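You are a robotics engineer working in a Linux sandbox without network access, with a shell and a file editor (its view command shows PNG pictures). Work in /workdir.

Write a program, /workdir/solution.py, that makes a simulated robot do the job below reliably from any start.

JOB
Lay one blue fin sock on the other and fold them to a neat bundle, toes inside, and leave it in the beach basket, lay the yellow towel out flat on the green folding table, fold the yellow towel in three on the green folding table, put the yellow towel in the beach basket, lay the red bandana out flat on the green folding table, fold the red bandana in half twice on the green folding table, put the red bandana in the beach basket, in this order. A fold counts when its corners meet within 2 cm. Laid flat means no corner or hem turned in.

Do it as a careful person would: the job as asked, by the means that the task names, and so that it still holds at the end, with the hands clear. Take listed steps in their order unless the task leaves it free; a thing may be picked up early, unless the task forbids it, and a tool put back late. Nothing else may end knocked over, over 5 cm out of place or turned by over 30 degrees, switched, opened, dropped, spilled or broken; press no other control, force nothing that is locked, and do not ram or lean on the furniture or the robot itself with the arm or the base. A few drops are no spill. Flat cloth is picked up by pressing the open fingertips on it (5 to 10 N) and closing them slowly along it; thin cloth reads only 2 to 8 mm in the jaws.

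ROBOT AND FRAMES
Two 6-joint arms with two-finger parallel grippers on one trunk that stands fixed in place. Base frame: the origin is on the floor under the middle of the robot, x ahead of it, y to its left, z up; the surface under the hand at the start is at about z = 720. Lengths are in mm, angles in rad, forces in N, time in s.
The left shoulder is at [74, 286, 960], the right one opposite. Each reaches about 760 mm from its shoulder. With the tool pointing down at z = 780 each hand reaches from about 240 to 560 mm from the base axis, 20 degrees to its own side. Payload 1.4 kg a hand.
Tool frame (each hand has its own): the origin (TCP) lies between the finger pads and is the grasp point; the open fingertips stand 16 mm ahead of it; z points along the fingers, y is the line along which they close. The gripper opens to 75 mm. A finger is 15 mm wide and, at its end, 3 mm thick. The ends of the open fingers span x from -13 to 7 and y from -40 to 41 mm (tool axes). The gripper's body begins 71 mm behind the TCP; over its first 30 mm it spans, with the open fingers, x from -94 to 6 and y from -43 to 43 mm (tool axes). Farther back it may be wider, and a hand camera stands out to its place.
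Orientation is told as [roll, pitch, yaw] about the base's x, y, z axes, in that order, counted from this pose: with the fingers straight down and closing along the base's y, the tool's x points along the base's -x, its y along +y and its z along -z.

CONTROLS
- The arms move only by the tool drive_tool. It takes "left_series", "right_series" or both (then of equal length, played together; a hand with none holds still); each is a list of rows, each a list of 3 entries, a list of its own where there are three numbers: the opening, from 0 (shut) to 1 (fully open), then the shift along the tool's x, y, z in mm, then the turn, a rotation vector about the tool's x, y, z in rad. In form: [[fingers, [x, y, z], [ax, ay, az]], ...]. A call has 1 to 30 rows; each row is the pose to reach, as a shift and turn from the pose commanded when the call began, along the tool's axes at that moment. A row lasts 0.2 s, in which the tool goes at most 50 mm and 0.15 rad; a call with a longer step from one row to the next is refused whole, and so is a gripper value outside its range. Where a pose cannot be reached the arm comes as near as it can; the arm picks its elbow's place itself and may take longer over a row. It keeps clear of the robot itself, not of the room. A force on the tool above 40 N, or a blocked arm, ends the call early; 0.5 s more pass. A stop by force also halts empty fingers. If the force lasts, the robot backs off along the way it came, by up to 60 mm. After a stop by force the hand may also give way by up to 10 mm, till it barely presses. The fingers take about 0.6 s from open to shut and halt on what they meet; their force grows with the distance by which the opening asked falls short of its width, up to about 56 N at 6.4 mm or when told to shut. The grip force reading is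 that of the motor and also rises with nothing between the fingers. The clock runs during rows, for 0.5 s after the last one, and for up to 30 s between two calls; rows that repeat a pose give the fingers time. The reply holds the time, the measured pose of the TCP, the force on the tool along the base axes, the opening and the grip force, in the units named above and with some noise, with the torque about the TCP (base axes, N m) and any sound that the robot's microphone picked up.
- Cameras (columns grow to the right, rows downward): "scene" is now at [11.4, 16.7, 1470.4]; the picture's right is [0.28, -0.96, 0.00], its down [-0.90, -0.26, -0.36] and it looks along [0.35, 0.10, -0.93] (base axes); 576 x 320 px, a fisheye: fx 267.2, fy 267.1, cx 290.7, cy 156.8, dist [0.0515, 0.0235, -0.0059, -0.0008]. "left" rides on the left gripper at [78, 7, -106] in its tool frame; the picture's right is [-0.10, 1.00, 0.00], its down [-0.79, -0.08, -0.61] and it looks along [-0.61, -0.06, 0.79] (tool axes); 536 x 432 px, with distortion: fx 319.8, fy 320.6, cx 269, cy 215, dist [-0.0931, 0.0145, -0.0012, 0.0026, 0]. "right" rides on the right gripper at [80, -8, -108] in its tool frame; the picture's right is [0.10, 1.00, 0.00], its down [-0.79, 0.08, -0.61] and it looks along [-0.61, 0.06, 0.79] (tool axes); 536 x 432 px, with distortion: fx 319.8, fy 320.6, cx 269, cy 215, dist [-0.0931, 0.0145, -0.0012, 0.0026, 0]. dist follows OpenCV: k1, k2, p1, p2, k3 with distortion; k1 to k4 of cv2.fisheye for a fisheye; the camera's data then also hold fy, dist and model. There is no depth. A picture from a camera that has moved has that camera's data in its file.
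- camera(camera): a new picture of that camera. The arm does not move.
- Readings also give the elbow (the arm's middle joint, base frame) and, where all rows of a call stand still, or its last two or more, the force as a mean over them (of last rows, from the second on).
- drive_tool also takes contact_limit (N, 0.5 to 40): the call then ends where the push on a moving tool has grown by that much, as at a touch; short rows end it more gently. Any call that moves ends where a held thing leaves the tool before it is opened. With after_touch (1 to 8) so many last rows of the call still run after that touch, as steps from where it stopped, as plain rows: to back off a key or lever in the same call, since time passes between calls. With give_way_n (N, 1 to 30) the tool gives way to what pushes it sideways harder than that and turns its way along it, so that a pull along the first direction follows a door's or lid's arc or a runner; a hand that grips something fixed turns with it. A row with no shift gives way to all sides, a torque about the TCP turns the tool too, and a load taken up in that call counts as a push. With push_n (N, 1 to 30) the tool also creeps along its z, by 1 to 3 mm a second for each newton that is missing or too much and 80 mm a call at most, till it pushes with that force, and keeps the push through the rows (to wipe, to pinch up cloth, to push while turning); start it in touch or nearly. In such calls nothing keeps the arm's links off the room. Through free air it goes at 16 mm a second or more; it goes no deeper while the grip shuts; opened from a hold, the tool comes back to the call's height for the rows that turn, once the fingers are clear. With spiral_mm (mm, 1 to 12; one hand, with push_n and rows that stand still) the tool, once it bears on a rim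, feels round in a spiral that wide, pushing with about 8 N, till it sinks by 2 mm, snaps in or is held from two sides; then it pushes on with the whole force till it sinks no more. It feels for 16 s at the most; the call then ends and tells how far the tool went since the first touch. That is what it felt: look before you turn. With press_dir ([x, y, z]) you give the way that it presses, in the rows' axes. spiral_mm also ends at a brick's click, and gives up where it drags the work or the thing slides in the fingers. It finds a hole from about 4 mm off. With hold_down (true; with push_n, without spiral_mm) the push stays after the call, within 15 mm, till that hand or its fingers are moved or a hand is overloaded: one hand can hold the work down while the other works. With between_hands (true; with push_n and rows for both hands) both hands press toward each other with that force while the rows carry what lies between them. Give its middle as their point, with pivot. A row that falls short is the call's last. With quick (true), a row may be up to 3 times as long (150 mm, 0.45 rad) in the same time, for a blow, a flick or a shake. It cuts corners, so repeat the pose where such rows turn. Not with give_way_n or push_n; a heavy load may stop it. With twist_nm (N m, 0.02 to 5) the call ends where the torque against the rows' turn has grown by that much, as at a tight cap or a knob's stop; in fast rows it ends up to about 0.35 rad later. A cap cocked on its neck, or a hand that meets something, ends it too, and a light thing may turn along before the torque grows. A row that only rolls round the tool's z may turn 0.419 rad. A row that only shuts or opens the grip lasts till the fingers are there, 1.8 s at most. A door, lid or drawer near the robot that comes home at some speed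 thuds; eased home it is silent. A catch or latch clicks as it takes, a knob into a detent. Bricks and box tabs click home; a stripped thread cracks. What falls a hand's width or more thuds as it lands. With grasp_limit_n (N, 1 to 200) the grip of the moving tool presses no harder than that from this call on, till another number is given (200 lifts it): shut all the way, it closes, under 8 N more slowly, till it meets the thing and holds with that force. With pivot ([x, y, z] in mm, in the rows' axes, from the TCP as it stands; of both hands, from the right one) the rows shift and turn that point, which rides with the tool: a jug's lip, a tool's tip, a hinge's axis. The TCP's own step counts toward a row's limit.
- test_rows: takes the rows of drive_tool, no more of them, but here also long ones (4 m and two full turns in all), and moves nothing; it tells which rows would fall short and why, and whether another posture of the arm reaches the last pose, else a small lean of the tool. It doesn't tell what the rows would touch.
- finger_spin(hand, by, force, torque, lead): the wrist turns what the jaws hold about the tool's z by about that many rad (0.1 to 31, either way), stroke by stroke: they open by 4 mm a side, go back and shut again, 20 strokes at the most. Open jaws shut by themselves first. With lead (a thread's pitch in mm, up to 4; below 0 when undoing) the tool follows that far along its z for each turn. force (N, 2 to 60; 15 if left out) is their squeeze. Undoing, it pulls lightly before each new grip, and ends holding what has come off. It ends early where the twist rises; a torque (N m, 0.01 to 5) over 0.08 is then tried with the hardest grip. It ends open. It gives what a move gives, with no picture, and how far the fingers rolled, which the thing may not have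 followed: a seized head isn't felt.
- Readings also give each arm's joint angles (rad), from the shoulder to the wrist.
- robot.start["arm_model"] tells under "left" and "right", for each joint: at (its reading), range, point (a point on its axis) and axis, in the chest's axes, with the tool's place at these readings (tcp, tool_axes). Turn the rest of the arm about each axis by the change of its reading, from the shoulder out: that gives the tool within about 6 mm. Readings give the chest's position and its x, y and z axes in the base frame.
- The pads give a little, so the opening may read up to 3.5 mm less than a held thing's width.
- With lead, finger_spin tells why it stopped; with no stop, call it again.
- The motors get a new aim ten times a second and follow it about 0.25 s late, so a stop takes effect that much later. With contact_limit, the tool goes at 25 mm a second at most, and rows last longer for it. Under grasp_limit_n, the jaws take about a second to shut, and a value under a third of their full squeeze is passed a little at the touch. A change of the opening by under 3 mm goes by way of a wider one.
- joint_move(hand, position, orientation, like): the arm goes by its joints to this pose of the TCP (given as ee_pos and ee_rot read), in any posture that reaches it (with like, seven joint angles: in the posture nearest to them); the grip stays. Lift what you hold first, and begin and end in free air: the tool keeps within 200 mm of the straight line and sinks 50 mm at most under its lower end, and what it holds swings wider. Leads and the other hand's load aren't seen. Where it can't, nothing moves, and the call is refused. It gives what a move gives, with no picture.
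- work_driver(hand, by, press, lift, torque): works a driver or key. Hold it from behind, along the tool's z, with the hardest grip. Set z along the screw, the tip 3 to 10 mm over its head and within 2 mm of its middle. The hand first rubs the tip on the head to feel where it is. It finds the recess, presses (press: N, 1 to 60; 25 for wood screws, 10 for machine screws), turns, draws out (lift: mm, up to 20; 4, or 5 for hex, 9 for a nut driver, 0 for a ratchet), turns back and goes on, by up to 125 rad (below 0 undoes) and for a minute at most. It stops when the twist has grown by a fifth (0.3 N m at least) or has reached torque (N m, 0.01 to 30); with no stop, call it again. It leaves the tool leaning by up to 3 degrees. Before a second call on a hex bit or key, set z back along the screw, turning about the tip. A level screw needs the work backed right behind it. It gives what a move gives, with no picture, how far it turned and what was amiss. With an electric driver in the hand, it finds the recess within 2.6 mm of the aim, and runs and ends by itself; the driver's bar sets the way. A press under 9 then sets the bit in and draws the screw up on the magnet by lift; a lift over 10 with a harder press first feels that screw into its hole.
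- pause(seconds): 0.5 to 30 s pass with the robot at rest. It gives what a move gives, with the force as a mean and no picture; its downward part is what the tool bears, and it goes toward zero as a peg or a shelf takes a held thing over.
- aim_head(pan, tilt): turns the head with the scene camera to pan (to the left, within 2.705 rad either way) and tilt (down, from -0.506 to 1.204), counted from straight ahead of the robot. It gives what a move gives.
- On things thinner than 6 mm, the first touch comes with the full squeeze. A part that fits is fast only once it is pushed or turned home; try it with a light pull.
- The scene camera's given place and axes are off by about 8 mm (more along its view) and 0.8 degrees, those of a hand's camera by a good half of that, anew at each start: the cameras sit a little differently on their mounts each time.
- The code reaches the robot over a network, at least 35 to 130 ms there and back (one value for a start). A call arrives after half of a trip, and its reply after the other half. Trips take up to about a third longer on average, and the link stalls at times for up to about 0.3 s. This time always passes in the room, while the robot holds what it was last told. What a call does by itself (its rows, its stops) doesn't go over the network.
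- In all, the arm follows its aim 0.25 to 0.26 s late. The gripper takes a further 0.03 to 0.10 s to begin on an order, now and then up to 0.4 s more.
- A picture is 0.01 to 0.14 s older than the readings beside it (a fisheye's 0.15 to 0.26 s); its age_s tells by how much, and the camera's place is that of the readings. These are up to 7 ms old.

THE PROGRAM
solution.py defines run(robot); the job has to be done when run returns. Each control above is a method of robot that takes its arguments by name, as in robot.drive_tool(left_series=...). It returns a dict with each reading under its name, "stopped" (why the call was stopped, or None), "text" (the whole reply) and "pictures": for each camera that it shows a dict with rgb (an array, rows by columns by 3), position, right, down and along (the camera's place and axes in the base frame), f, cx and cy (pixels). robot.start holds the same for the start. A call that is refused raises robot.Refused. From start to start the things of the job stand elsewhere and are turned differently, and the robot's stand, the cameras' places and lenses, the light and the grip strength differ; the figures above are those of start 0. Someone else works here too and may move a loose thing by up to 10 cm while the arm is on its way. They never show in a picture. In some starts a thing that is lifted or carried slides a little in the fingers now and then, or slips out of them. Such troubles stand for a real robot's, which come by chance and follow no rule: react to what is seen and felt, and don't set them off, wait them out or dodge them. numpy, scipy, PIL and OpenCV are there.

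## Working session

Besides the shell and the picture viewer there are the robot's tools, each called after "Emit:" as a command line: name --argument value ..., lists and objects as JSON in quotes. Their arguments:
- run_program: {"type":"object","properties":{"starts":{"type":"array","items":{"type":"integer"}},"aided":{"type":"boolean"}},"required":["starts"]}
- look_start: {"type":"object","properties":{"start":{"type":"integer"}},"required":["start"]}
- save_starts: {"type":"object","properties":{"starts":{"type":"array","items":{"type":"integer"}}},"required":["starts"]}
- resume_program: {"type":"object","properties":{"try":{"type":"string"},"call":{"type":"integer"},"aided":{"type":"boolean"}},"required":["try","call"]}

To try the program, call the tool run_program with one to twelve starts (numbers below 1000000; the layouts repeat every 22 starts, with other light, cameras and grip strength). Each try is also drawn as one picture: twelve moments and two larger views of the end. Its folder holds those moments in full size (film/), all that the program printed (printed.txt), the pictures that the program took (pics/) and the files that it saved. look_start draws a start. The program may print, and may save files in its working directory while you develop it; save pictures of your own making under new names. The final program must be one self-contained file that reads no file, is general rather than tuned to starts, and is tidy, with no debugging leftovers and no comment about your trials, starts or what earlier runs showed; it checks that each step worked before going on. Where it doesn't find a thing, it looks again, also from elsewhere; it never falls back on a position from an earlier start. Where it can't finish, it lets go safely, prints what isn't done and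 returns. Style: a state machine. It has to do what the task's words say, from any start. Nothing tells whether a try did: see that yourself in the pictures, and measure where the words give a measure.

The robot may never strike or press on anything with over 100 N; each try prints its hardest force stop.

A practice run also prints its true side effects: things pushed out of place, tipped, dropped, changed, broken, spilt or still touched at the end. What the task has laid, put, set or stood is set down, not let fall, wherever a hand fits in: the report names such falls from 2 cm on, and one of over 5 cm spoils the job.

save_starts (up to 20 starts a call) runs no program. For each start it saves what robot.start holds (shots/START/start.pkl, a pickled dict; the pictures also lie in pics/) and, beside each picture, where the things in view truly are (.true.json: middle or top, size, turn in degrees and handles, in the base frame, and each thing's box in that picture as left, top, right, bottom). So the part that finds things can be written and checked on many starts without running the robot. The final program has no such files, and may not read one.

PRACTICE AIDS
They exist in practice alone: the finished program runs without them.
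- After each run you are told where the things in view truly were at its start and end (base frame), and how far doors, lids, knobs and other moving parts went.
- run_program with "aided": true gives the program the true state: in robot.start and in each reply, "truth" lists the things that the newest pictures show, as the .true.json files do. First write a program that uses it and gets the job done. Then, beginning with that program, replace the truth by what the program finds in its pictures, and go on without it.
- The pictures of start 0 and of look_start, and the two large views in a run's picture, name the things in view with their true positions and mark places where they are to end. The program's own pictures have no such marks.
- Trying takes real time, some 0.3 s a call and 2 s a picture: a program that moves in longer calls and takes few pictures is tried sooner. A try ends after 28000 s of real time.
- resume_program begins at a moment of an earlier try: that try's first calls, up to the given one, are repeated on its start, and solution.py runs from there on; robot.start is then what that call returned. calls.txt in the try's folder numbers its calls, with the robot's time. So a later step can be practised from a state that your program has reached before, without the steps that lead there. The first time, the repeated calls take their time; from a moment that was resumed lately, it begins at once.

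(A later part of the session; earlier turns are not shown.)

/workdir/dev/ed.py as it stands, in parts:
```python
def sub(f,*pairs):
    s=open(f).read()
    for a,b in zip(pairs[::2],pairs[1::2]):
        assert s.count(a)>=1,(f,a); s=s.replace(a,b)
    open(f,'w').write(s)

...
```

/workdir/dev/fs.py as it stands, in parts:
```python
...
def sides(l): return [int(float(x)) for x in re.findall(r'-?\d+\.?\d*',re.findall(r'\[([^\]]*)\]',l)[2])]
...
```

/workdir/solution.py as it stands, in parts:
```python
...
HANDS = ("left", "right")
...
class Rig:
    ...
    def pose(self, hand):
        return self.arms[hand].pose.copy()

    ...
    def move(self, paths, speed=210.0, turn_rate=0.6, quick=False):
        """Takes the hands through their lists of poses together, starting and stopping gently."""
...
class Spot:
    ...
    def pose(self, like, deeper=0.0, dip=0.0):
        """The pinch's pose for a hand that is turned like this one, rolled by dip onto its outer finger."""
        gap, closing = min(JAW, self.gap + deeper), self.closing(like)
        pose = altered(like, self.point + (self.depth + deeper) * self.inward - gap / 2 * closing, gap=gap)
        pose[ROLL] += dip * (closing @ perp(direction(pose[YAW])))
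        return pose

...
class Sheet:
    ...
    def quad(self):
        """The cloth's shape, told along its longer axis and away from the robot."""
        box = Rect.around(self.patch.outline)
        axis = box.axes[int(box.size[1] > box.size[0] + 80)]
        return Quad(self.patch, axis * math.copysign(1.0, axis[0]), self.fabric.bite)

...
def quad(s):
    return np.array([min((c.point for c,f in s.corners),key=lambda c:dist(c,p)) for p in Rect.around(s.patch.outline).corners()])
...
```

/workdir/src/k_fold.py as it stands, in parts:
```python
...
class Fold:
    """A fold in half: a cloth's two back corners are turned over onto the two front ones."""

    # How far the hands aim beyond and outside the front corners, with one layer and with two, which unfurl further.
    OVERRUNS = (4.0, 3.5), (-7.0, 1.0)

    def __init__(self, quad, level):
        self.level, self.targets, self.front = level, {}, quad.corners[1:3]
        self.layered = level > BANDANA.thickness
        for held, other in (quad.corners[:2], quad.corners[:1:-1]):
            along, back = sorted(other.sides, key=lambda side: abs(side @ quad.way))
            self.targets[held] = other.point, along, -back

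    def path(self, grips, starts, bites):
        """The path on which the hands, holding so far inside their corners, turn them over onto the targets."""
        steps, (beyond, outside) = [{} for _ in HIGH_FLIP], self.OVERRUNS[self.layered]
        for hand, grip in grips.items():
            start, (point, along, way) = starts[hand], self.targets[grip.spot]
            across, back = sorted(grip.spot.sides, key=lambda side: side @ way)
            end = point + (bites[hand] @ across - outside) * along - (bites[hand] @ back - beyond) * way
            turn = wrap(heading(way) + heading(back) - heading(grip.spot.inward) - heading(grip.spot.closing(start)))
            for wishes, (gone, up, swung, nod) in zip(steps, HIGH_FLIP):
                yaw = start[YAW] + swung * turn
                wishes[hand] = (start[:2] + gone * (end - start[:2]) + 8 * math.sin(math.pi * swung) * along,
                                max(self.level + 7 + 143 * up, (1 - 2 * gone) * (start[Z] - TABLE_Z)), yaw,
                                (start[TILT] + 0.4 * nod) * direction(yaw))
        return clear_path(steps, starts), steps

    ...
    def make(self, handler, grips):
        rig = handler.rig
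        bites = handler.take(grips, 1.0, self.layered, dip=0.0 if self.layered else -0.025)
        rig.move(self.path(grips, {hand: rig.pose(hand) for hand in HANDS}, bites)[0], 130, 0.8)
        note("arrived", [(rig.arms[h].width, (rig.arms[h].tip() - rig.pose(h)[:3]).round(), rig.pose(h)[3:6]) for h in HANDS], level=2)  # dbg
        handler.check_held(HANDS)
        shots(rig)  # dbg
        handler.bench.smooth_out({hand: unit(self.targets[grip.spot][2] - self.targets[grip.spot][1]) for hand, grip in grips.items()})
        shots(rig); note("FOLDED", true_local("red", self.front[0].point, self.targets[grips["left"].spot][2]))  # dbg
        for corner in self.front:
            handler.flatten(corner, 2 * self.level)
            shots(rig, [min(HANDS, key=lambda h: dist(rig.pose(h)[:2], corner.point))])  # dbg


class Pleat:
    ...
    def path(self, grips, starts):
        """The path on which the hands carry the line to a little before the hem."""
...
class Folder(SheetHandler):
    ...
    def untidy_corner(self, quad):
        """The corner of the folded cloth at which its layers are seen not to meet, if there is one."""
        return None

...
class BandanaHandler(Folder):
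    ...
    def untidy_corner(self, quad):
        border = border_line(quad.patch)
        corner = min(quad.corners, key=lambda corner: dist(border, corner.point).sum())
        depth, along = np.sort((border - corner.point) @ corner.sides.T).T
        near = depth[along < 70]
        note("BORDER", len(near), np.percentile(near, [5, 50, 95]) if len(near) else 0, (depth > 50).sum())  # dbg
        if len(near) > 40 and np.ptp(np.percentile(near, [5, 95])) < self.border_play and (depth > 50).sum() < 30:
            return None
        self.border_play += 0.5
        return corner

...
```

```bash
cd /workdir && cat src/l_job.py && cat tmp/g3.py && grep -n "untidy_corner" -r src && grep -n -i "bulge" -r src
```

```text
# ---------------------------------------------------------------- the job

# After so many seconds the robot gives up.
PATIENCE = 2000.0


class State:
    """A step of the job: what looks and acts, how often it may, and which step to go back to if its start is spoilt.

    A step that only eases the later ones is optional, and is passed over once its turns are used up.
    """

    def __init__(self, name, act, turns, back=None, optional=False):
        self.name, self.act, self.turns, self.back, self.optional = name, act, turns, back or name, optional


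def sheet_states(sheet, folds):
    name = sheet.fabric.name
    lay_out = f"lay the {name} out flat"
    return [State(lay_out, sheet.lay_out, 80),
            *(State(f"fold the {name} {how}", functools.partial(sheet.fold, i), 50, lay_out) for i, how in enumerate(folds)),
            State(f"put the {name} in the basket", sheet.stow, 20, lay_out)]


def job_states(bench):
    socks, towel, bandana = SockHandler(bench), TowelHandler(bench), BandanaHandler(bench)
    return [State("find the table and the basket", bench.set_up, 3),
            State("lay one sock on the other", socks.stack, 12),
            State("fold the toes in", lambda: socks.fold(0), 8),
            State("fold the cuffs over", lambda: socks.fold(1), 8),
            State("put the socks in the basket", socks.stow, 5),
            State("check the socks in the basket", socks.check_stowed, 5, "put the socks in the basket"),
            State("move the bandana aside", lambda: bandana.make_room(towel.lane), 3, optional=True),
            State("draw the towel out", towel.draw_out, 2, optional=True),
            State("make room for the towel", lambda: bandana.make_room(towel.lane), 3, optional=True),
            *sheet_states(towel, ["in three"]),
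            *sheet_states(bandana, ["in half", "in half again"])]


def attempt(action):
    """Tells what an action tells, or None after a setback or a picture that makes no sense."""
    try:
        return action()
    except (Setback, ValueError, IndexError, cv2.error) as setback:
        print(f"Setback: {setback}")
        note("SETBACK", setback if isinstance(setback, Setback) else __import__("traceback").format_exc()[-700:])  # dbg
        return None


def work_through(bench, states):
    """Runs the state machine, and returns the steps that it did not get through."""
    names, index = [state.name for state in states], 0
    while index < len(states) and states[index].turns and bench.rig.time < PATIENCE:
        state = states[index]
        state.turns -= 1
        outcome = attempt(state.act)
        if outcome != AGAIN: note("STATE", state.name, {0: "DONE", 2: "UNDONE", None: "setback"}[outcome])  # dbg
        if outcome is None:
            attempt(bench.let_go)
        elif outcome != AGAIN:
            print(f"{bench.rig.time:.0f} s, {state.name}: {'done' if outcome == DONE else 'to be done over'}")
        if outcome == DONE or state.optional and not state.turns:
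            index += 1
        elif outcome == UNDONE:
            index = names.index(state.back)
    return [state.name for state in states[index:] if not state.optional]


def run(robot):
    bench = Bench(Rig(robot))
    left = work_through(bench, job_states(bench))
    attempt(bench.park)
    print("Not done: " + "; ".join(left) if left else "The job is done.")
import sys; sys.path.insert(0,'/workdir/dev')
from off import *
debug.S['quiet']=True
out=pickle.load(open('/workdir/tmp/g1.pkl','rb')); R=[]
def margins(border,corner,way):
    sides=sorted(corner.sides,key=lambda s:abs(s@way)); o=(border-corner.point)@np.transpose(sides); r=[]
    for depth,along in (o.T,o.T[::-1]):
        k=(depth<along-4)&(along<62); r.append(np.median(depth[k]) if k.sum()>5 else 99)
    return r
for name,n,k,c,C,bh,v in out:
    if k!=2: continue
    p=c.patches('red',3000,c.seen)[0]; q=Quad(p,direction(math.pi),43)
    sp=dist(C[:,None,:2],C[:,:2]).max(); i=np.argmin(dist(q.points,np.median(C[:,:2],0))); corner=q.corners[i]
    b=border_line(p); h=BandanaHandler.__new__(BandanaHandler); h.border_play=17.5
    R.append((sp,'%-8s %4d sp%3d 3d%3d m%d u%d'%(name,n,sp,dist(C[:,None],C).max(),q.matches(BANDANA.creases[1]),h.untidy_corner(q) is None),np.round(margins(b,corner,q.way),1),round(q.nicks()[i]),q.sides.round(),q.nicks().max().round(),round(q.dent())))
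for r in sorted(R,key=lambda r:r[0]): print(*r[1:])
src/k_fold.py:147:    def untidy_corner(self, quad):
src/k_fold.py:178:            corner = self.untidy_corner(quads[0]) if crease is self.fabric.creases[-1] else None
src/k_fold.py:322:    def untidy_corner(self, quad):
src/k_fold.py:310:        bulge = np.ptp(ahead[side] - np.polyfit(aside[side], ahead[side], 1)[0] * aside[side]) if side.sum() > 20 else 0.0
src/k_fold.py:311:        note("BULGE", bulge, side.sum())  # dbg
src/k_fold.py:312:        return bulge > 18 or super().came_undone(patch)
```

```bash
cd /workdir && grep -n "self.way" src/*.py && python3 tmp/g3.py && cat dev/ed.py && cat tmp/fin.py
```

```text
src/g_cloth.py:39:        self.patch, self.way = patch, max([*box.axes, *-box.axes], key=lambda axis: axis @ hint)
src/g_cloth.py:40:        points = np.roll(box.corners(), -np.argmin(box.corners() @ (self.way + perp(self.way))), 0)
src/i_spread.py:183:        self.way = direction(0.0)
src/i_spread.py:397:                self.way, self.slides = quad.way, 0
src/i_spread.py:517:        self.way, self.stroked = turned(self.way, turn), set()
src/k_fold.py:84:        self.level, self.way, self.targets = 3 * level, quad.way, {}
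src/k_fold.py:90:        return corner.point + (spot.INSET - 5) * spot.across - self.RIDGE * self.way
src/k_fold.py:96:            start, end = starts[hand], self.landing(grip.spot, self.targets[grip.spot]) - 15 * self.way
src/k_fold.py:127:        handler.bench.smooth_out({hand: self.way for hand in HANDS}, sweep=15)
src/k_fold.py:173:        patch, way = sheet.patch, turned(self.way, -SIDE[bench.basket_hand] * crease.turn)
src/k_fold.py:180:                self.way, self.slides, self.just_tried = quads[0].way, 0, False
src/k_fold.py:197:            self.way, self.stroked = turned(quad.way, SIDE[bench.basket_hand] * crease.turn), set()
src/k_fold.py:222:        quad = Quad(self.look().patch, self.way, 45.0)
091/73    574 sp  8 3d  9 m1 u0 [14.2 24.2] 1 [214. 203. 207. 205.] 3.0 2
091/73    581 sp 10 3d 10 m0 u1 [15.6 26.8] 2 [216. 204. 208. 201.] 3.0 2
089/60    205 sp 11 3d 19 m1 u1 [20.1 17.2] 2 [205. 204. 207. 206.] 2.0 0
089/65    250 sp 11 3d 16 m1 u1 [17.8 20.8] 4 [208. 204. 214. 207.] 6.0 1
091/66    933 sp 11 3d 13 m1 u1 [15.3 22.4] 2 [204. 200. 208. 204.] 3.0 0
088/54    685 sp 12 3d 12 m1 u1 [18.1 20.1] 4 [212. 201. 210. 204.] 4.0 1
088/60    818 sp 12 3d 14 m1 u1 [14.8 14.6] 3 [209. 202. 209. 205.] 5.0 0
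088/55    515 sp 14 3d 15 m1 u1 [25.7 16.5] 3 [209. 202. 204. 206.] 3.0 1
089/63    304 sp 15 3d 19 m1 u1 [25.8 18. ] 0 [210. 209. 209. 209.] 0.0 0
089/50    177 sp 15 3d 15 m1 u1 [27.1 20.3] 6 [210. 206. 205. 204.] 6.0 0
088/62    918 sp 15 3d 19 m0 u1 [24.2 19.1] 3 [213. 209. 217. 207.] 8.0 0
087/7     278 sp 17 3d 23 m1 u1 [22.4 22.8] 3 [206. 206. 207. 205.] 3.0 0
091/80    781 sp 18 3d 19 m1 u1 [16.1 26.2] 8 [213. 201. 211. 206.] 8.0 1
088/61    551 sp 19 3d 26 m1 u1 [16.6 17.7] 12 [209. 204. 207. 205.] 12.0 1
091/78    739 sp 19 3d 21 m1 u1 [20.7 23.7] 9 [214. 203. 213. 204.] 9.0 2
089/61    208 sp 20 3d 25 m0 u1 [26.8 23.2] 8 [217. 207. 209. 202.] 8.0 0
091/70    533 sp 20 3d 26 m1 u1 [24.3 20. ] 1 [211. 202. 207. 205.] 2.0 0
088/63    911 sp 20 3d 20 m0 u0 [24.4 26.5] 5 [218. 204. 210. 207.] 5.0 0
091/74    749 sp 22 3d 28 m1 u1 [21.3 24.4] 3 [210. 203. 207. 206.] 3.0 0
087/4     256 sp 23 3d 27 m1 u0 [24.1 24.7] 5 [214. 205. 210. 208.] 5.0 0
091/68    700 sp 24 3d 24 m1 u1 [26.2 20.2] 0 [206. 208. 206. 206.] 1.0 1
091/73    998 sp 24 3d 25 m0 u1 [15.8 24.1] 4 [219. 200. 214. 207.] 4.0 0
087/0     267 sp 24 3d 24 m1 u1 [23.  15.4] 4 [210. 202. 209. 204.] 4.0 0
089/60    386 sp 25 3d 34 m1 u1 [24.  16.5] 10 [210. 206. 215. 207.] 10.0 0
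088/57    758 sp 25 3d 25 m0 u1 [16.3 18.9] 4 [221. 201. 214. 203.] 4.0 1
088/61    544 sp 25 3d 34 m1 u0 [29.2 15.9] 11 [207. 209. 209. 205.] 11.0 0
088/62    492 sp 25 3d 25 m0 u0 [14.3 28.2] 3 [216. 200. 212. 204.] 4.0 0
091/71    598 sp 26 3d 29 m1 u1 [33.6 23.8] 6 [214. 208. 210. 210.] 7.0 0
088/50    517 sp 26 3d 27 m1 u1 [16.6 18.2] 7 [204. 203. 205. 202.] 7.0 0
091/69    768 sp 27 3d 29 m0 u1 [28.3 17.3] 15 [217. 213. 216. 210.] 15.0 0
091/82    502 sp 28 3d 30 m1 u1 [23.8 15.9] 9 [208. 208. 210. 204.] 9.0 0
088/62    777 sp 29 3d 29 m0 u0 [25.1 16. ] 9 [218. 205. 208. 206.] 9.0 0
088/65    981 sp 29 3d 32 m1 u1 [28.4 18. ] 4 [210. 204. 211. 204.] 4.0 0
091/79    576 sp 29 3d 35 m1 u0 [31.5 16.3] 5 [210. 203. 209. 207.] 5.0 0
091/79    592 sp 30 3d 36 m1 u0 [28.5 16.9] -1 [212. 202. 209. 206.] 4.0 1
089/62    390 sp 32 3d 35 m0 u0 [24.7 29.1] 15 [217. 208. 215. 207.] 15.0 0
091/78    568 sp 32 3d 38 m0 u0 [99 99] 47 [216. 202. 207. 203.] 47.0 46
091/78    551 sp 32 3d 38 m1 u0 [28.2 24.2] 2 [206. 205. 208. 200.] 3.0 0
089/54    180 sp 34 3d 34 m0 u0 [12.9 14.6] 13 [222. 202. 212. 206.] 13.0 0
088/57    936 sp 34 3d 35 m0 u1 [28.5 20.7] 10 [219. 213. 216. 203.] 10.0 0
091/86    590 sp 35 3d 36 m1 u1 [30.4 20.3] 2 [211. 213. 208. 208.] 2.0 0
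088/57    602 sp 36 3d 39 m0 u1 [27.3 16.6] 11 [219. 210. 216. 204.] 11.0 3
089/54    355 sp 38 3d 42 m0 u0 [21.2 20.2] 0 [209. 218. 202. 211.] 4.0 3
089/55    204 sp 38 3d 41 m0 u0 [36.7 19.3] 8 [221. 217. 214. 213.] 8.0 1
087/14    258 sp 39 3d 43 m1 u0 [33.8 19. ] 4 [206. 202. 206. 204.] 5.0 1
087/12    453 sp 39 3d 39 m0 u0 [18.4 14.9] 18 [220. 219. 212. 212.] 18.0 0
088/45    965 sp 61 3d 61 m0 u0 [44.2 24.1] 15 [227. 221. 221. 213.] 15.0 1
091/80    446 sp180 3d180 m0 u0 [13.8 12.4] 2 [219. 202. 211. 205.] 7.0 1
087/20    411 sp241 3d241 m0 u0 [24.8 13.2] 9 [220. 208. 214. 204.] 9.0 0
091/66    739 sp243 3d244 m1 u0 [14.7 13.9] 4 [199. 209. 210. 208.] 4.0 0
091/66    747 sp254 3d254 m0 u0 [14.9 14.5] 3 [204. 204. 219. 198.] 3.0 0
091/66    732 sp260 3d260 m1 u0 [14.7 15.2] 4 [206. 204. 210. 203.] 4.0 1
def sub(f,*pairs):
    s=open(f).read()
    for a,b in zip(pairs[::2],pairs[1::2]):
        assert s.count(a)>=1,(f,a); s=s.replace(a,b)
    open(f,'w').write(s)

def cut(f,a,b,new):
    s=open(f).read(); i=s.index(a); j=s.index(b,i) if b else len(s); open(f,'w').write(s[:i]+new+s[j:])
import numpy as np
D={66:([[510,277,742],[515,281,748],[503,275,752],[518,281,748]]),68:[[509,-446,750],[494,-454,745],[498,-459,759],[493,-454,754]],70:[[544,-293,749],[537,-312,762],[540,-295,753],[547,-300,748]],71:[[370,-579,746],[377,-583,735],[377,-582,734],[361,-596,753]],74:[[444,-371,734],[449,-394,748],[446,-374,746],[444,-379,742]],78:[[417,-357,746],[406,-345,752],[413,-347,742],[422,-355,744]],79:[[476,-656,742],[466,-679,766],[477,-664,736],[482,-666,739]],80:[[375,-345,755],[372,-359,754],[358,-348,760],[379,-358,762]],82:[[559,307,736],[557,306,727],[545,302,753],[539,303,750]],86:[[370,-418,760],[365,-436,748],[383,-410,765],[389,-408,763]]}
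for s,c in D.items():
    c=np.array(c,float); d=c[:,None]-c; print(s,np.linalg.norm(d[...,:2],axis=-1).max().round(),np.linalg.norm(d,axis=-1).max().round())
```

```bash
cd /workdir && cat src/i_spread.py
```

```text
# ---------------------------------------------------------------- handling cloth

HANG_HEIGHT = 620.0
# How far ahead the hands are, row by row, as they swing a hanging cloth out.
SWING = (360, 440, 570, 670, 620, 535, 460, 390)
LONG_SWING = (385, 465, 597, 700, 670, 585, 500, 420)
SWING_MIDDLE = 456.0
OVERTURN = 1.06
SMOOTH_SLIDE = 5200.0
STROKE_RUN = 85.0
WARP_LEEWAY = 5.0
# How much deeper each try of a pinch goes, and how far the hand rolls onto its outer finger for it.
PINCH_TRIES = ((0.0, 0.04), (12.0, 0.0), (6.0, 0.1), (18.0, -0.03), (14.0, 0.15))
LAYER_TRIES = ((3.0, 0.05), (6.0, 0.07), (12.0, 0.04), (6.0, 0.1), (12.0, 0.15))


def trailing(length, run):
    """(way gone, height) of a hand that lays a hanging cloth so that its end trails behind and does not tuck under."""
    lead = min(150.0, 0.35 * run)
    return [(0.0, length + 20), (0.3 * lead, length - 15), (lead, length - 0.5 * lead),
            ((lead + run) / 2, 0.42 * (length - 0.5 * lead)), (run - 25, 22.0), (run, 6.0)]


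def upright(pose):
    """Whether there is such a pose, and the hand stands steep enough in it to press on cloth."""
    return pose is not None and dist(lean_of(pose), 0) < 0.75


def on_far_side(left, right):
    """Whether the cloth lies on the robot's side of these two spots."""
    return (left.inward + right.inward) @ perp(unit(left.point - right.point)) > 0.5


def rumpling(cells, flow, first, second):
    """How much two hands at these places push and shear, rather than pull, a cloth whose cells are to go these ways."""
    offsets = cells - np.array([first, second])[:, None]
    ahead, aside = (offsets * flow).sum(-1), (offsets * perp(flow)).sum(-1)
    load = abs(aside.mean(1)).max() / (dist(first, second) + 1)
    return (0.5 + load) * (np.clip(ahead, 0, None)**2 + 0.4 * aside**2).min(0).mean()


class Handler:
    """Finds, takes and carries one kind of cloth."""

    def __init__(self, bench, fabric):
        self.bench, self.rig, self.fabric = bench, bench.rig, fabric
        self.chart = None

    def find(self):
        """The patches of this cloth on the table, largest first, from a view that shows them whole if any does."""
        bench, views = self.bench, []
        for wide, pan in ((False, 0.0), (True, 0.0), (True, 0.5), (True, -0.5)):
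            bench.park(wide=wide)
            chart = bench.overview(pan)
            patches = chart.patches(self.fabric.colour, 3000, bench.on_table(chart))
            views.append((min((patch.real.mean() for patch in patches), default=-1.0), patches))
            if views[-1][0] > 0.97:
                break
        patches = max(views, key=lambda view: view[0])[1]
        if not patches:
            raise Setback(f"the {self.fabric.name} is not in view")
        self.chart = patches[0].chart
        return patches

    def handiest(self, grips):
        if not grips:
            raise Setback(f"the {self.fabric.name} lies out of reach")
        return min(grips, key=lambda grip: grip.cost)

    def closer(self, hand, spot):
        """The spot as the hand's own camera sees it."""
        chart = self.bench.close_look(hand, spot.point)
        point = spot.sighted(chart.patches(self.fabric.colour, 600, self.bench.off_weave(chart)))
        if point is None:
            raise Setback(f"the {self.fabric.name} is not where it was seen")
        note("closer", hand, spot.point, point - spot.point, level=2)  # dbg
        show("close", chart, [], [point], self.fabric.colour)  # dbg
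        return spot.shifted(point - spot.point)

    def left_behind(self, hand):
        """Whether a layer of cloth, with its white border, shows beyond the corner that this hand has lifted."""
        view, arm = self.rig.look_from_hand(hand), self.rig.arms[hand]
        below = view.on_plane(view.pixels(arm.tip()), TABLE_Z)[0]
        chart = Chart(view, below - 110, below + 110, 1.0)
        cloth, beyond = chart.mask(self.fabric.colour), (chart.grid - below) @ unit(np.cross(arm.frame()[1][:, 0], arm.tip() - view.origin)[:2])
        beyond *= -np.sign(beyond[cloth].sum())
        border = (chart.mask("white") & ~grown(chart.mask("green"), 4) & (chart.image[..., 1] > 0.75 * chart.image[..., 0])
                  & (dist(chart.grid, below) > 25))
        note("  behind", hand, (beyond[cloth] > 27).sum(), (beyond[border] > 10).sum(), np.sort(dist(own(self.fabric.colour), arm.tip()))[:2].round())  # dbg
        return (beyond[cloth] > 27).sum() >= 20 and (beyond[border] > 10).sum() >= 15

    def take(self, grips, steady=0.0, layered=False, dip=0.0, pad=0.0, squeeze=FULL_SQUEEZE):
        """Pinches the spots and lifts them a little; tells how far inside each spot the cloth is held.

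        With steady, the inner finger keeps still, so that the rest of the cloth stays in place, and no thin hold will do.
        With layered, the pinch is repeated until it has the lowest layer too.
        The pad is how much thicker than one layer all that lies under the fingers is.
        """
        bench, rig = self.bench, self.rig
        Spot.balked += grips.values()
        bench.travel({hand: altered(grip.pose, height=HOVER + pad, gap=70) for hand, grip in grips.items()})
        spots, bites = {hand: grip.spot for hand, grip in grips.items()}, {}
        for deeper, roll in LAYER_TRIES if layered else PINCH_TRIES:
            spots = {hand: self.closer(hand, spot) for hand, spot in spots.items()}
            poses = {hand: spot.pose(grips[hand].pose, deeper, dip + roll) for hand, spot in spots.items()}
            if steady or deeper:
                poses = {hand: bench.clear_of_plate(hand, pose) for hand, pose in poses.items()}
            halves = {hand: pose[GAP] / 2 * spots[hand].closing(pose) for hand, pose in poses.items()}
            bites.update({hand: (spot.depth + deeper) * spot.inward for hand, spot in spots.items()})
            bench.pinch(poses, self.fabric.thickness + pad, {hand: steady * half for hand, half in halves.items()}, squeeze)
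            w0 = {h: rig.arms[h].width for h in spots}  # dbg
            lifted = {hand: altered(pose, pose[:2] + (steady + 0.3 * layered) * halves[hand], 45 if layered else 14 + pad, gap=0)
                      for hand, pose in poses.items()}
            try:
                rig.move(lifted, speed=110)
            except Setback:
                rig.move(lifted, speed=110)
            note("PINCH", self.fabric.name, deeper, roll, [(poses[h][:2].round(), round(wrap(heading(perp(grips[h].spot.inward)) - poses[h][YAW], math.pi), 2), round(poses[h][TILT], 2), w0[h], rig.arms[h].width, nearest(self.fabric.colour, rig.arms[h].tip())) for h in spots])  # dbg
            partial = [hand for hand in spots if layered and rig.arms[hand].holds() and self.left_behind(hand)]
            if partial:
                shots(rig, partial)  # dbg
                rig.move({hand: altered(lifted[hand], poses[hand][:2] + halves[hand], 9 + self.fabric.thickness)
                          for hand in partial}, speed=110)
                bench.smooth_out({hand: -spots[hand].inward for hand in partial})
            spots = {hand: spot for hand, spot in spots.items() if not rig.arms[hand].holds() or steady and rig.arms[hand].width < EMPTIED}
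            if not spots:
                Spot.balked.clear()
                return bites
            rig.move({hand: altered(poses[hand], height=HOVER + pad, gap=70) for hand in spots})
        raise Setback(f"the pinch missed the {self.fabric.name}")

    def stroke(self, ends, way, rests, level):
        """Strokes the cloth this way up to the first of these ends that is in reach, and tells whether one is.

        The other hand holds the cloth, which lies so high, at one of the rests.
        """
        for end, hand, slant in itertools.product(ends, sorted(HANDS, key=lambda hand: -SIDE[hand] * way[1]), (0.0, -0.6, 0.6)):
            other, bearing = OTHER[hand], outward(hand, end)
            yaw = bearing + wrap(heading(perp(way)) + slant - bearing, math.pi)
            path = [poise(hand, end - run * way, level / 2, yaw) for run in (STROKE_RUN, 0.0)]
            if not all(map(upright, path)):
                continue
            balls = np.array([pose_balls(hand, pose) for pose in path])
            leans = (0.0, 0.0), 0.4 * way, (0.0, 0.4 * SIDE[hand]), (0.0, 0.7 * SIDE[hand])
            for place, lean, twist in itertools.product(rests, leans, (0.0, -0.9, 0.9)):
                rest = poise(other, place, level / 2, outward(other, place) + twist, lean)
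                if upright(rest) and balls_gap(balls, pose_balls(other, rest)[None]).min() > ARMS_APART + 12:
                    note("stroke", hand, end.round(), way, dist(end, ends[0]), place.round())  # dbg
                    self.bench.stroke(hand, [altered(pose, gap=2) for pose in path], altered(rest, gap=40), level)
                    return True
        return False

    def flatten(self, corner, level):
        """Strokes a corner out toward its tip, and tells whether the hands reach it."""
        return self.stroke([corner.point + depth * corner.inward for depth in (-10, 0, 10, 20)], -corner.inward,
                           [corner.point + depth * corner.inward for depth in (210, 235, 185)], level)

    def check_held(self, hands):
        if not all(self.rig.arms[hand].holds() for hand in hands):
            raise Setback(f"the {self.fabric.name} slipped out of the fingers")

    def hanging_length(self, hands):
        """How far the cloth reaches down from the hands."""
        x, y, z = np.mean([self.rig.arms[hand].tip() for hand in hands], axis=0)
        view = self.rig.look_from_head()
        ys, zs = np.meshgrid(y + np.arange(-260, 260, 4.0), np.arange(z, TABLE_Z, -4.0))
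        where = view.pixels(np.stack([np.full_like(ys, x), ys, zs], -1)).astype(np.float32)
        cloth = shrunk(coloured(cv2.remap(view.image, where, None, cv2.INTER_LINEAR), self.fabric.colour), 1)
        parts = pieces(grown(cloth, 4), 300)
        if not parts:
            raise Setback(f"the {self.fabric.name} does not hang from the hands")
        return z - zs[parts[0] & cloth].min() + 4


class SheetHandler(Handler):
    """Lays out the towel or the bandana, and slides it about on the table."""

    def __init__(self, bench, fabric):
        super().__init__(bench, fabric)
        self.released, self.known, self.shunned, self.presented, self.stroked = [], [], [], [], set()
        self.diagonal, self.opened, self.shifted = False, False, False
        self.slides, self.leeway = 0, 2.0
        self.way = direction(0.0)
        self.chance = np.random.default_rng(0)

    def look(self):
        sheet = Sheet(self.find()[0], self.fabric)
        show(self.fabric.name, sheet.patch.chart, [], [sheet.patch.outline[sheet.hems > 0.5][::4] + 8 * sheet.patch.normals[sheet.hems > 0.5][::4], [c.point for c, f in sheet.corners if f > 0.5]], self.fabric.colour)  # dbg
        return sheet

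    def both(self, steps, **pace):
        """Takes both hands through a list of wishes."""
        self.rig.move(clear_path(steps, {hand: self.rig.pose(hand) for hand in HANDS}), **pace)

    def trail(self, grip, worth):
        """Hangs the cloth from one hand and draws it out across the table, so that a corner comes last."""
        rig, hand, middle = self.rig, grip.hand, self.bench.middle
        self.take({hand: grip})
        held = rig.pose(hand)
        rig.move({hand: [altered(held, height=HOVER), poise(hand, [max(held[X], 300), held[Y]], 260, held[YAW]),
                         poise(hand, (480, middle), HANG_HEIGHT)]})
        length = min(self.hanging_length([hand]), math.hypot(*self.fabric.sides) - 15)
        start, end = np.array([500, middle - 210 * SIDE[hand]]), np.array([330, middle + 250 * SIDE[hand]])
        note("length", length, lowest(self.fabric.colour, rig), level=2)  # dbg
        path = [poise(hand, start + along * unit(end - start), height)
                for along, height in trailing(length, dist(start, end))]
        rig.move({hand: path[:4]}, speed=380, turn_rate=1.6, quick=True)
        rig.move({hand: path[4:]}, speed=170)
        self.bench.release([hand])
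        self.remember([(end, worth)], diagonal=False)
        self.known.append((end + length * unit(start - end), 0.7))

    def remember(self, places, diagonal):
        """Notes where the hands let go, what those holds were worth, and whether they were opposite corners."""
        self.released, self.diagonal = [place for place, _ in places], diagonal
        self.known = [(place, 1.7 if diagonal else worth) for place, worth in places]
        self.shunned, self.presented, self.stroked, self.slides = [], [], set(), 0

    def laying_finish(self, left, right):
        """Where two hands hold the cloth up abreast, and by how much they turn for that.

        An open cloth is not taken by its far side if it is too long to be laid outward.
        """
        swing = wrap(math.pi / 2 - heading(left.point - right.point))
        lengthwise = dist(left.point, right.point) < 0.7 * self.fabric.sides[1]
        if abs(swing) > 1.2 or self.opened and lengthwise and on_far_side(left, right):
            return []
        return [(self.aloft() + [0, SIDE[hand] * dist(left.point, right.point) / 2],
                 swing + wrap(-heading(spot.inward) - swing, math.pi)) for hand, spot in zip(HANDS, (left, right))]

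    def aloft(self):
        return np.array([450.0, self.bench.middle])

    def abreast(self, grips, x, height, span):
        """The wishes of two hands that hold the cloth up square to the robot."""
        return {hand: (np.array([x, self.bench.middle + SIDE[hand] * span / 2]), height,
                       grip.pose[YAW] + grip.turn,
                       np.array([max(0.0, height - 40) / 430, -SIDE[hand] * np.clip((340 - span) / 300, 0, 0.5)]))
                for hand, grip in grips.items()}

    def plan_hoist(self, grips):
        left, right = (grips[hand].pose[:2] for hand in HANDS)
        centre, span, swing = (left + right) / 2, dist(left, right), wrap(math.pi / 2 - heading(left - right))
        steps = [{hand: (centre + share * (self.aloft() - centre) + turned(grip.pose[:2] - centre, share * swing) * (1 - 20 / span),
                         height, grip.pose[YAW] + share * grip.turn, (1 - share) * lean_of(grip.pose))
                  for hand, grip in grips.items()}
                 for share, height in ((0.0, HOVER), (0.12, 150), (0.3, 270), (0.55, 370), (0.8, 460), (1.0, 530))]
        steps[-1] = self.abreast(grips, self.aloft()[0], 530, span - 20)
        hoist = clear_path(steps, {hand: grip.pose for hand, grip in grips.items()})
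        clear_path([self.abreast(grips, x, height, span - 20) for x, height in ((670, 450), (460, 220), (self.bench.near + 40, 8))],
                   {hand: hoist[hand][-1] for hand in HANDS})
        return hoist

    def tauten(self, grips):
        """Draws the hands apart till the cloth holds them back, and tells how far apart they then are."""
        rig = self.rig
< truncated lines 257-275 >
...zip(xs, [high] * 3 + list(np.linspace(high - 25, max(0.2 * length, length - 270), 4)))
        self.rig.sweep(clear_path([at(*mark) for mark in marks], {hand: self.rig.pose(hand) for hand in HANDS}))
        self.both([at(end + 45, 25, 3.0), at(end, 8.0, 3.0)], speed=160)
        self.check_held(HANDS)

    def spread(self, grips, hoist, worths):
        """Hangs the cloth taut between both hands and lays it out, again if its loose corners do not land free and far off.

        A hem that was taken on the far side is laid down there again, since it would else land turned over.
        """
        rig, bench = self.rig, self.bench
        self.take(grips)
        rig.move(hoist, turn_rate=0.7)
        span = self.tauten(grips)
        length, tries, stretched = self.hanging_length(HANDS), 1, 0.0
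        note("taut", span, [(rig.arms[h].width, nearest(self.fabric.colour, rig.arms[h].tip())) for h in HANDS], "length", length, lowest(self.fabric.colour, rig), "flip", [int(g.spot.inward @ perp(grips["right"].spot.point - grips["left"].spot.point) < 0) for g in grips.values()], [round(rig.pose(h)[YAW], 1) for h in HANDS])  # dbg
        for held, hanging in (self.fabric.sides, self.fabric.sides[::-1]):
            if 0.8 * held < span < 1.04 * held and length > 0.8 * hanging:
                length, tries, stretched = min(length, hanging - 10), 3, hanging - 60
        away = tries > 1 and length < 440 and on_far_side(grips["left"].spot, grips["right"].spot)
        for attempt in range(tries):
            self.swing_out(grips, span, length, away)
            if attempt + 1 < tries:
                chart = bench.overview()
                sheets = [Sheet(patch, self.fabric) for patch in chart.patches(self.fabric.colour, 3000, bench.on_table(chart))]
                note("  lay", stretched, [(round(f, 2), round(c.point[0] - rig.pose("left")[X])) for c, f in sheets[0].corners]); show("held", chart, [], [], self.fabric.colour)  # dbg
                if any(sheet.landed_free(rig.pose("left")[X], stretched - 15 * attempt) for sheet in sheets):
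                    break
        self.remember([(rig.pose(hand)[:2], worths[grip.spot]) for hand, grip in grips.items()],
                      span > 0.92 * math.hypot(*self.fabric.sides))
        across = {hand: perp(direction(rig.pose(hand)[YAW])) for hand in HANDS}
        bench.smooth_out({hand: way * np.sign(way @ [1 if away else -1, SIDE[hand]]) for hand, way in across.items()}, sweep=30)

    def room_from_others(self):
        """How far each cell of the last chart lies from the other sheet."""
        other = self.chart.mask("red" if self.fabric is TOWEL else "yellow") & self.bench.on_table(self.chart)
        return self.chart.depth(~grown(shrunk(other, 4), 4))

    def rated_holds(self, sheet):
        """The sheet's holds, their worth amended by what the last handling showed."""
        room = self.room_from_others()
        holds = [hold for hold in sheet.holds() if self.bench.basket.inside(hold.point) < -45 and self.chart.at(room, hold.point) > 45]
        points = [hold for hold in holds if hold.spot.pointed]
        for place, worth in self.known:
            hold = min(points, key=lambda hold: dist(hold.point, place), default=None)
            if hold and dist(hold.point, place) < 90:
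                hold.worth = max(hold.worth, 0.6 * worth)
        for hold in holds:
            hold.worth *= 0.4**sum(dist(hold.point, place) < 45 for place in self.shunned)
        return holds

    def ranked_pairs(self, sheet, holds):
        pairs = []
        for pair in itertools.combinations(holds, 2):
            again = sum(any(dist(hold.point, place) < 65 for place in self.released) for hold in pair)
            novelty = (0.1, 1.0, 0.1) if self.diagonal else (1.0, 1.0, 0.4)
            kept = all(any(dist(hold.point, place) < 65 for place in self.presented) for hold in pair)
            pairs.append((sheet.promise(*pair) * self.chance.uniform(0.85, 1.15) * novelty[again] * (1 + 0.6 * kept), pair))
        least = 0.04 if self.released else 0.5
        return sorted((pair for pair in pairs if pair[0] > least), key=lambda pair: -pair[0])[:40]

    def plan_spread(self, first, second):
        for grips in itertools.islice(two_hand_grips(first, second, self.laying_finish), 3):
            try:
                return grips, self.plan_hoist(grips)
            except Setback:
                continue
        return None

    def improve(self, sheet):
        """Picks the cloth up by its most promising holds and lays it out anew, or first turns them to the hands."""
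        holds = self.rated_holds(sheet)
        pairs = self.ranked_pairs(sheet, holds)
        options = [(promise, pair, False) for promise, pair in pairs]
        if self.slides < 5 and sheet.openness() > 0.4:
            options += [(0.55 * promise, pair, True) for promise, pair in pairs[:4]]
        for promise, pair, slid in sorted(options, key=lambda option: -option[0]):
            spots = [hold.spot for hold in pair]
            if slid and self.present(sheet.patch, spots):
                return
            plan = None if slid else self.plan_spread(*spots)
            if plan:
                note("pair", promise, pairs[0][0], [round(float(h.worth), 2) for h in pair], [np.r_[g.pose[:2].round(), g.pose[3:5], g.turn] for g in plan[0].values()])  # dbg
                self.shunned += [hold.point for hold in pair]
                self.spread(*plan, {hold.spot: hold.worth for hold in pair})
                return
        for hold in sorted(holds, key=lambda hold: -hold.worth):
            grip = one_hand_grip(hold.spot)
            if grip:
                note("single", hold.worth, grip.hand, grip.pose[[0, 1, 3, 4]])  # dbg
                self.shunned.append(hold.point)
                self.trail(grip, hold.worth)
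                return
        raise Setback(f"the {self.fabric.name} lies out of reach")

    def touch_up(self, quad):
        """Strokes the slackest side out toward one of its ends; tells whether there was an end left to try."""
        side = quad.excess(self.fabric.sides[::-1]).argmin()
        choices = set(itertools.permutations((side, (side + 1) % 4))) - self.stroked
        for choice in sorted(choices, key=lambda choice: -quad.points[choice[0], 0]):
            self.stroked.add(choice)
            end, rest = (quad.corners[i].point + 55 * quad.corners[i].inward for i in choice)
            steps = np.outer((0, 25, 50, 75), unit(end - rest))
            if self.stroke(end - steps, unit(end - rest), rest + steps, self.fabric.thickness):
                return True
        return False

    def draw_out(self):
        """Brings the cloth into the working space."""
        self.improve(self.look())
        return DONE

    def lay_out(self):
        """Touches the cloth up if it only has a wrinkle, else lays it anew, or finds it flat."""
        sheet = self.look()
        self.opened = sheet.openness() > 0.7
        if sheet.openness() > 0.8:
            quad, (warp, nick) = sheet.quad(), sheet.flaws()
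            second, worst = np.sort(-quad.excess(self.fabric.sides[::-1]))[2:]
            if 14 < worst < 45 and second < 22 and nick < self.leeway + 4 and len(self.stroked) < 2 and self.touch_up(quad):
                return AGAIN
            if warp < WARP_LEEWAY and nick <= self.leeway:
                self.way, self.slides = quad.way, 0
                return DONE
            self.leeway += max(0.7, 4 - self.leeway / 2) * (warp < WARP_LEEWAY)
        self.improve(sheet)
        return AGAIN

    def make_room(self, lane):
        """Moves the heap of this cloth a step further out of the working space and off this lane into the basket."""
        bench, heap = self.bench, self.find()[0]
        space, entry = Rect((480.0, bench.middle), 0.0, (800.0, 540.0)), bench.by_basket(lane, -170)

        def clearance(points):
            return np.minimum(-space.inside(points), off_line(points, np.array([entry[0], bench.middle]), entry) - 130)

        if (clearance(heap.cells()) < 0).mean() < 0.04 + 0.2 * self.shifted:
            return DONE
        places = self.chart.grid[::8, ::8].reshape(-1, 2)
        places = places[places[:, 0] > bench.near + 55]
        free = np.minimum.reduce([self.chart.at(self.room_from_others(), places), bench.table.inside(places), -bench.basket.inside(places)])
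        places = places[free > 90]
        room = (np.minimum(clearance(places), 130) + 0.3 * np.minimum(-space.inside(places), 170)
                + 0.2 * free[free > 90] - 0.05 * dist(places, heap.centre))
        reached = {hand: (abs(dist(places, ARM_BASE[hand]) - 410) < 180) & (places @ [1, SIDE[hand] / 4] > 275) for hand in HANDS}
        aim = places[np.argmax(np.where(reached["left"] | reached["right"], room, -math.inf))]
        if dist(aim, heap.centre) < 80:
            return DONE
        inner = self.chart.grid[self.chart.depth(heap.mask) > 20][::23]
        for hand in sorted(HANDS, key=lambda hand: dist(places[reached[hand]], aim).min(initial=math.inf)):
            grips = (one_hand_grip(Bulk(point, (1, 0), math.pi), [hand]) for point in inner[np.argsort(dist(inner, heap.centre))])
            grip = next((grip for grip in grips if grip), None)
            if grip:
                own, room = places[reached[hand]], room[reached[hand]]
                end = own[dist(own, aim).argmin()]
                self.shift_heap(grip, own[np.argmax(room - 3 * abs(dist(own, end) - 90))], end)
                self.shifted = True
                return AGAIN
        raise Setback(f"the {self.fabric.name} lies out of reach")

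    def shift_heap(self, grip, start, end, pad=8.0):
        """Lifts the cloth and lowers it into a heap that reaches from start to end."""
        hand = grip.hand
        note("shift", hand, grip.pose[:2], start, end)  # dbg
        self.take({hand: grip}, pad=pad)
        held = self.rig.pose(hand)
        marks = [(held[:2], 120), (0.7 * held[:2] + 0.3 * start, 400), (start, 480), (start, 260), (end, 110), (end, 35)]
        self.rig.move({hand: [poise(hand, place, height, outward(hand, place) + held[YAW] - outward(hand, held))
                              for place, height in marks]})
        self.bench.release([hand], gap=45)

    # -- sliding

    def present(self, patch, spots):
        """Slides the cloth toward where both hands can take these two spots, if there is such a place."""
        first, second = (spot.point for spot in spots)
        abreast = wrap(math.pi / 2 - heading(first - second), math.pi)
        for turn in (abreast, abreast - math.copysign(math.pi, abreast)):
            ring, between = (turned(points - patch.centre, turn) for points in (patch.outline, (first + second) / 2))
            nearest_x = np.clip(600 - np.ptp(ring[:, 0]), self.bench.near + 50, 290)
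            goal = np.array([nearest_x - ring[:, 0].min(), self.bench.middle - between[1]])
            if ((abs(turn) > 0.2 or dist(goal, patch.centre) > 25)
                    and self.plan_spread(*(spot.carried(patch.centre, goal, turn) for spot in spots))):
                self.slides, self.presented = self.slides + 1, [first, second]
                self.slide(patch, goal, np.clip(turn, -1.6, 1.6))
                return True
        return False

    def course(self, patch, goal, turn):
        """The places and turns of the cloth's centre on its way to the goal, giving the basket a berth."""
        marks, aside = [(patch.centre, 0.0)], unit(self.bench.by_basket(0, 1) - self.bench.basket.centre)
        for done in np.linspace(0, 1, 9)[1:]:
            place = patch.centre + done * (goal - patch.centre)
            overlap = self.bench.basket.inside(place + turned(patch.outline - patch.centre, done * turn)).max()
            marks.append((place - max(0.0, overlap + 15) * aside, done * turn))
        return marks

    def plan_slide(self, patch, course):
        """The least rumpling with which two hands can press on the cloth and take it along, and their paths, if any."""
        chart, (goal, turn) = patch.chart, course[-1]
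        cells, inner = (chart.grid[mask] - patch.centre for mask in (patch.mask, chart.depth(patch.mask) > 40))
        if not len(inner):
            return math.inf, None
        rays = [direction(angle) for angle in np.arange(0, 2 * math.pi, math.pi / 8)]
        arms = np.unique([share * inner[np.argmax(inner @ ray - narrow * abs(inner @ perp(ray)))] // 8 * 8 + 4
                          for ray in rays for share, narrow in ((1.0, 0.0), (1.0, 3.0), (0.7, 3.0))], axis=0)
        options = []
        for hand in HANDS:
            paths = [(arm, [poise(hand, place + turned(arm, angle), self.fabric.thickness / 2, angle - turn / 2)
                            for place, angle in course]) for arm in arms]
            options.append([(arm, path, np.array([pose_balls(hand, pose) for pose in path])) for arm, path in paths
                            if all(map(upright, path))])
        flow = unit(turned(goal - patch.centre, -turn / 4) + turn * perp(cells[::37]))
        rated = [(rumpling(cells[::37], flow, left[0], right[0]), left, right) for left, right in itertools.product(*options)]
        for rumple, left, right in sorted(rated, key=lambda option: option[0]):
            if balls_gap(left[2], right[2]).min() > ARMS_APART + 8 * self.rig.clashes:
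                return rumple, {hand: [altered(pose, gap=55) for pose in option[1]] for hand, option in zip(HANDS, (left, right))}
        return math.inf, None

    def slide(self, patch, goal, turn):
        """Slides the lying cloth under the fingertips toward the goal, as far as it goes smoothly in one stroke."""
        best = (math.inf, None, None)
        for shift, twist, toll in ((1.0, 1.0, 1.0), (1.0, 0.55, 1.15), (0.5, 0.55, 1.25), (0.5, 0.3, 1.6), (1.0, 0.0, 4.0)):
            if best[0] > SMOOTH_SLIDE * toll:
                course = self.course(patch, patch.centre + shift * (goal - patch.centre), OVERTURN * twist * turn)
                rumple, paths = self.plan_slide(patch, course)
                note("  rumple", shift, twist, rumple, level=2)  # dbg
                best = min(best, (toll * max(rumple, SMOOTH_SLIDE), course, paths), key=lambda option: option[0])
        _, course, paths = best
        if not paths:
            raise Setback(f"the {self.fabric.name} cannot be slid from where it lies")
        goal, turn = course[-1][0], course[-1][1] / OVERTURN
        note("slide", patch.centre, goal, turn, round(best[0]), [np.r_[p[0][:2], p[-1][:2]].round() for p in paths.values()])  # dbg
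        self.bench.slide(paths, self.fabric.thickness)
        self.rig.clashes = 0

        def moved(place):
            return goal + turned(place - patch.centre, turn)

        for places in self.released, self.shunned, self.presented:
            places[:] = map(moved, places)
        self.known = [(moved(place), worth) for place, worth in self.known]
        self.way, self.stroked = turned(self.way, turn), set()
```

```bash
cd /workdir && cp -r src tmp/src_bak12 && python3 - <<'E'
import sys; sys.path.insert(0,'dev')
from ed import *
sub('src/k_fold.py',
"    OVERRUNS = (4.0, 3.5), (-7.0, 1.0)\n",
"    OVERRUNS = (4.0, 3.5), (-9.5, 1.0)\n    # Two layers settle so far toward their crease as the hands let go.\n    SETTLING = 6.5\n",
"    def path(self, grips, starts, bites):\n        \"\"\"The path on which the hands, holding so far inside their corners, turn them over onto the targets.\"\"\"",
"    def path(self, grips, starts, bites, offset=0.0):\n        \"\"\"The path on which the hands, holding so far inside their corners, turn them over onto the targets.\"\"\"",
"            end = point + (bites[hand] @ across - outside)",
"            end = point + offset + (bites[hand] @ across - outside)",
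"        rig.move(self.path(grips, {hand: rig.pose(hand) for hand in HANDS}, bites)[0], 130, 0.8)\n",
"        path, _ = self.path(grips, {hand: rig.pose(hand) for hand in HANDS}, bites, self.layered * self.SETTLING * handler.way)\n        rig.move(path, 130, 0.8)\n",
"        return bulge > 18 or","        return bulge > 16 or",
"""        depth, along = np.sort((border - corner.point) @ corner.sides.T).T
        near = depth[along < 70]
""",
"""        offsets = (border - corner.point) @ np.transpose(sorted(corner.sides, key=lambda side: abs(side @ quad.way)))
        depth, along = np.sort(offsets).T
        near, beside = depth[along < 70], depth[(offsets[:, 0] < along - 4) & (along < 62)]
""",
"""        if len(near) > 40 and np.ptp(np.percentile(near, [5, 95])) < self.border_play and (depth > 50).sum() < 30:
""",
"""        even = len(near) > 40 and np.ptp(np.percentile(near, [5, 95])) < self.border_play and (depth > 50).sum() < 30
        if even and len(beside) > 5 and np.median(beside) < self.border_play + 10:
""",
"    def untidy_corner(self, quad):\n        border = border_line",
"    def untidy_corner(self, quad):\n        \"\"\"The top layer's white border has to run evenly round the open corner, and close to its side.\"\"\"\n        border = border_line")
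sub('src/l_job.py',"PATIENCE = 2000.0","PATIENCE = 2200.0")
E
python3 tmp/g3.py | awk '{print $1,$2,$3,$4,$5,$6,$7,$8}' | grep "m1 u1"; python3 dev/build.py; (timeout 100 python3 tmp/t2.py 7 2>&1 | tail -25); python3 dev/build.py final; python3 tmp/lint.py; wc -l solution.py; grep -n -i -E "dbg|note\(|show\(|shots\(|truth|true_|debug|open\(|trial|start [0-9]" solution.py
```

```text
089/60 205 sp 11 3d 19 m1 u1
089/65 250 sp 11 3d 16 m1 u1
091/66 933 sp 11 3d 13 m1 u1
088/54 685 sp 12 3d 12 m1 u1
088/60 818 sp 12 3d 14 m1 u1
088/55 515 sp 14 3d 15 m1 u1
089/63 304 sp 15 3d 19 m1 u1
089/50 177 sp 15 3d 15 m1 u1
087/7 278 sp 17 3d 23 m1 u1
091/80 781 sp 18 3d 19 m1 u1
088/61 551 sp 19 3d 26 m1 u1
091/78 739 sp 19 3d 21 m1 u1
091/70 533 sp 20 3d 26 m1 u1
091/74 749 sp 22 3d 28 m1 u1
091/68 700 sp 24 3d 24 m1 u1
087/0 267 sp 24 3d 24 m1 u1
089/60 386 sp 25 3d 34 m1 u1
091/71 598 sp 26 3d 29 m1 u1
088/50 517 sp 26 3d 27 m1 u1
091/82 502 sp 28 3d 30 m1 u1
088/65 981 sp 29 3d 32 m1 u1
091/86 590 sp 35 3d 36 m1 u1
     draw
   put the towel in the basket 1 0s
     draw
   put the towel in the basket 1 0s
     draw
   put the towel in the basket 1 1s
   again SETBACK the towel is not in view @['stow', 'look', 'find'] 1s
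   lay 0 0s
   draw True 0s
     flip
   fold the bandana in half 1 1s
   fold the bandana in half 0 0s
     slide [426.  -0.] 1.57 [436.  -0.] 1.57
   fold the bandana in half again 1 1s
     flip
   fold the bandana in half again 1 3s
   fold the bandana in half again 1 0s
   fold the bandana in half again 1 1s
   fold the bandana in half again 2 0s
     slide [448.   0.] 0.79 [438.   0.] 0.79
   put the bandana in the basket 1 1s
     draw
   put the bandana in the basket 1 1s
   put the bandana in the basket 0 0s
   again SETBACK the bandana is not in view @['stow', 'look', 'find'] 1s
unused local pieces least
unused local pieces labels
unused local __init__ marks
unused local move legs
unused local move lags
unused local move t
unused local sweep marks
unused local gripper_mask width
unused local gripper_mask finger
unused local seen_by_hands values
unused local pose dip
unused local pose dip
unused local one_hand_grip spot
unused local two_hand_grips end
unused local two_hand_grips turn
unused local carrying_options height
unused local carrying_options yaw
unused local carrying_options leans
unused local genexpr share
unused local clear_path wishes
unused local genexpr hand
unused local genexpr hand
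unused local plan_travel starts
unused local plan_travel goals
unused local plan_travel moving
unused local plan_travel paths
unused local run_through index
unused local run_through labels
unused local find_basket rim
unused local park wide
unused local genexpr height
unused local track_basket centre
unused local clear_of_plate pose
unused local settle tolerance
unused local settle errors
unused local press thickness
unused local press force
unused local press arms
unused local slide sinks
unused local pinch shifts
unused local pinch pose
unused local release gap
unused local smooth_out arms
unused local smooth_out out
unused local smooth_out places
unused local __init__ bite
unused local __init__ points
unused local freedom index
unused local landed_free x
unused local landed_free length
unused local point share
unused local point marks
unused local take dip
unused local take roll
unused local stroke yaw
unused local abreast x
unused local abreast height
unused local abreast span
unused local plan_hoist centre
unused local plan_hoist swing
unused local plan_hoist share
unused local plan_hoist height
unused local spread worths
unused local rated_holds room
unused local improve promise
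unused local plan_slide hand
unused local plan_slide flow
unused local draw_back yaw
unused local carry_end height
unused local carry_end start
unused local carry_end end
unused local turn_over level
unused local turn_over stroke
unused local stow place
unused local stow offset
unused local lead quad
unused local take_lead grip
unused local untidy_corner quad
unused local draw_in end_bearing
unused local draw_in start
unused local poses lining
unused globals {'run'}
unused methods []
unread attrs set()
2810 lines; longest 144
2810 solution.py
523:def true_frame(hand, joints, errors):
548:        return true_frame(self.hand, self.joints, self.errors)
577:            trial = leaned(self.hand, pose, change)
578:            trial[TILT:GAP] += back * direction(math.pi - pose[YAW])
579:            q = self.joints_for(trial)
581:                return trial
592:    (read, read_axes), (true, true_axes) = arm_frames(hand, joints), true_frame(hand, joints, errors)
594:    turn = true_axes @ read_axes.T
823:            tcp, axes = true_frame(hand, joints, self.share(values, hand)[0])
828:            drifts.append((true_frame(hand, joints, errors)[0] - arm_frames(hand, joints)[0][4]) / 3.5)
1022:    poses = [poise(hand, xy, height, yaw + twist, trial) for twist in (0.0, -0.4, 0.4, -0.9, 0.9) for trial in leans]
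1384:        def crowding(trial):
1385:            return max(0.0, 9 - plate_gap(hand, self.rig.arms[hand].joints_for(pressing(hand, trial, PINCH_FORCE))))
1387:        trials = [pose + change * np.eye(len(pose))[TILT] for change in (0.0, 0.1, -0.1, 0.2, -0.2)]
1388:        return min((trial for trial in trials if abs(trial[TILT]) < PINCH_TILT + 0.1), key=crowding)
```

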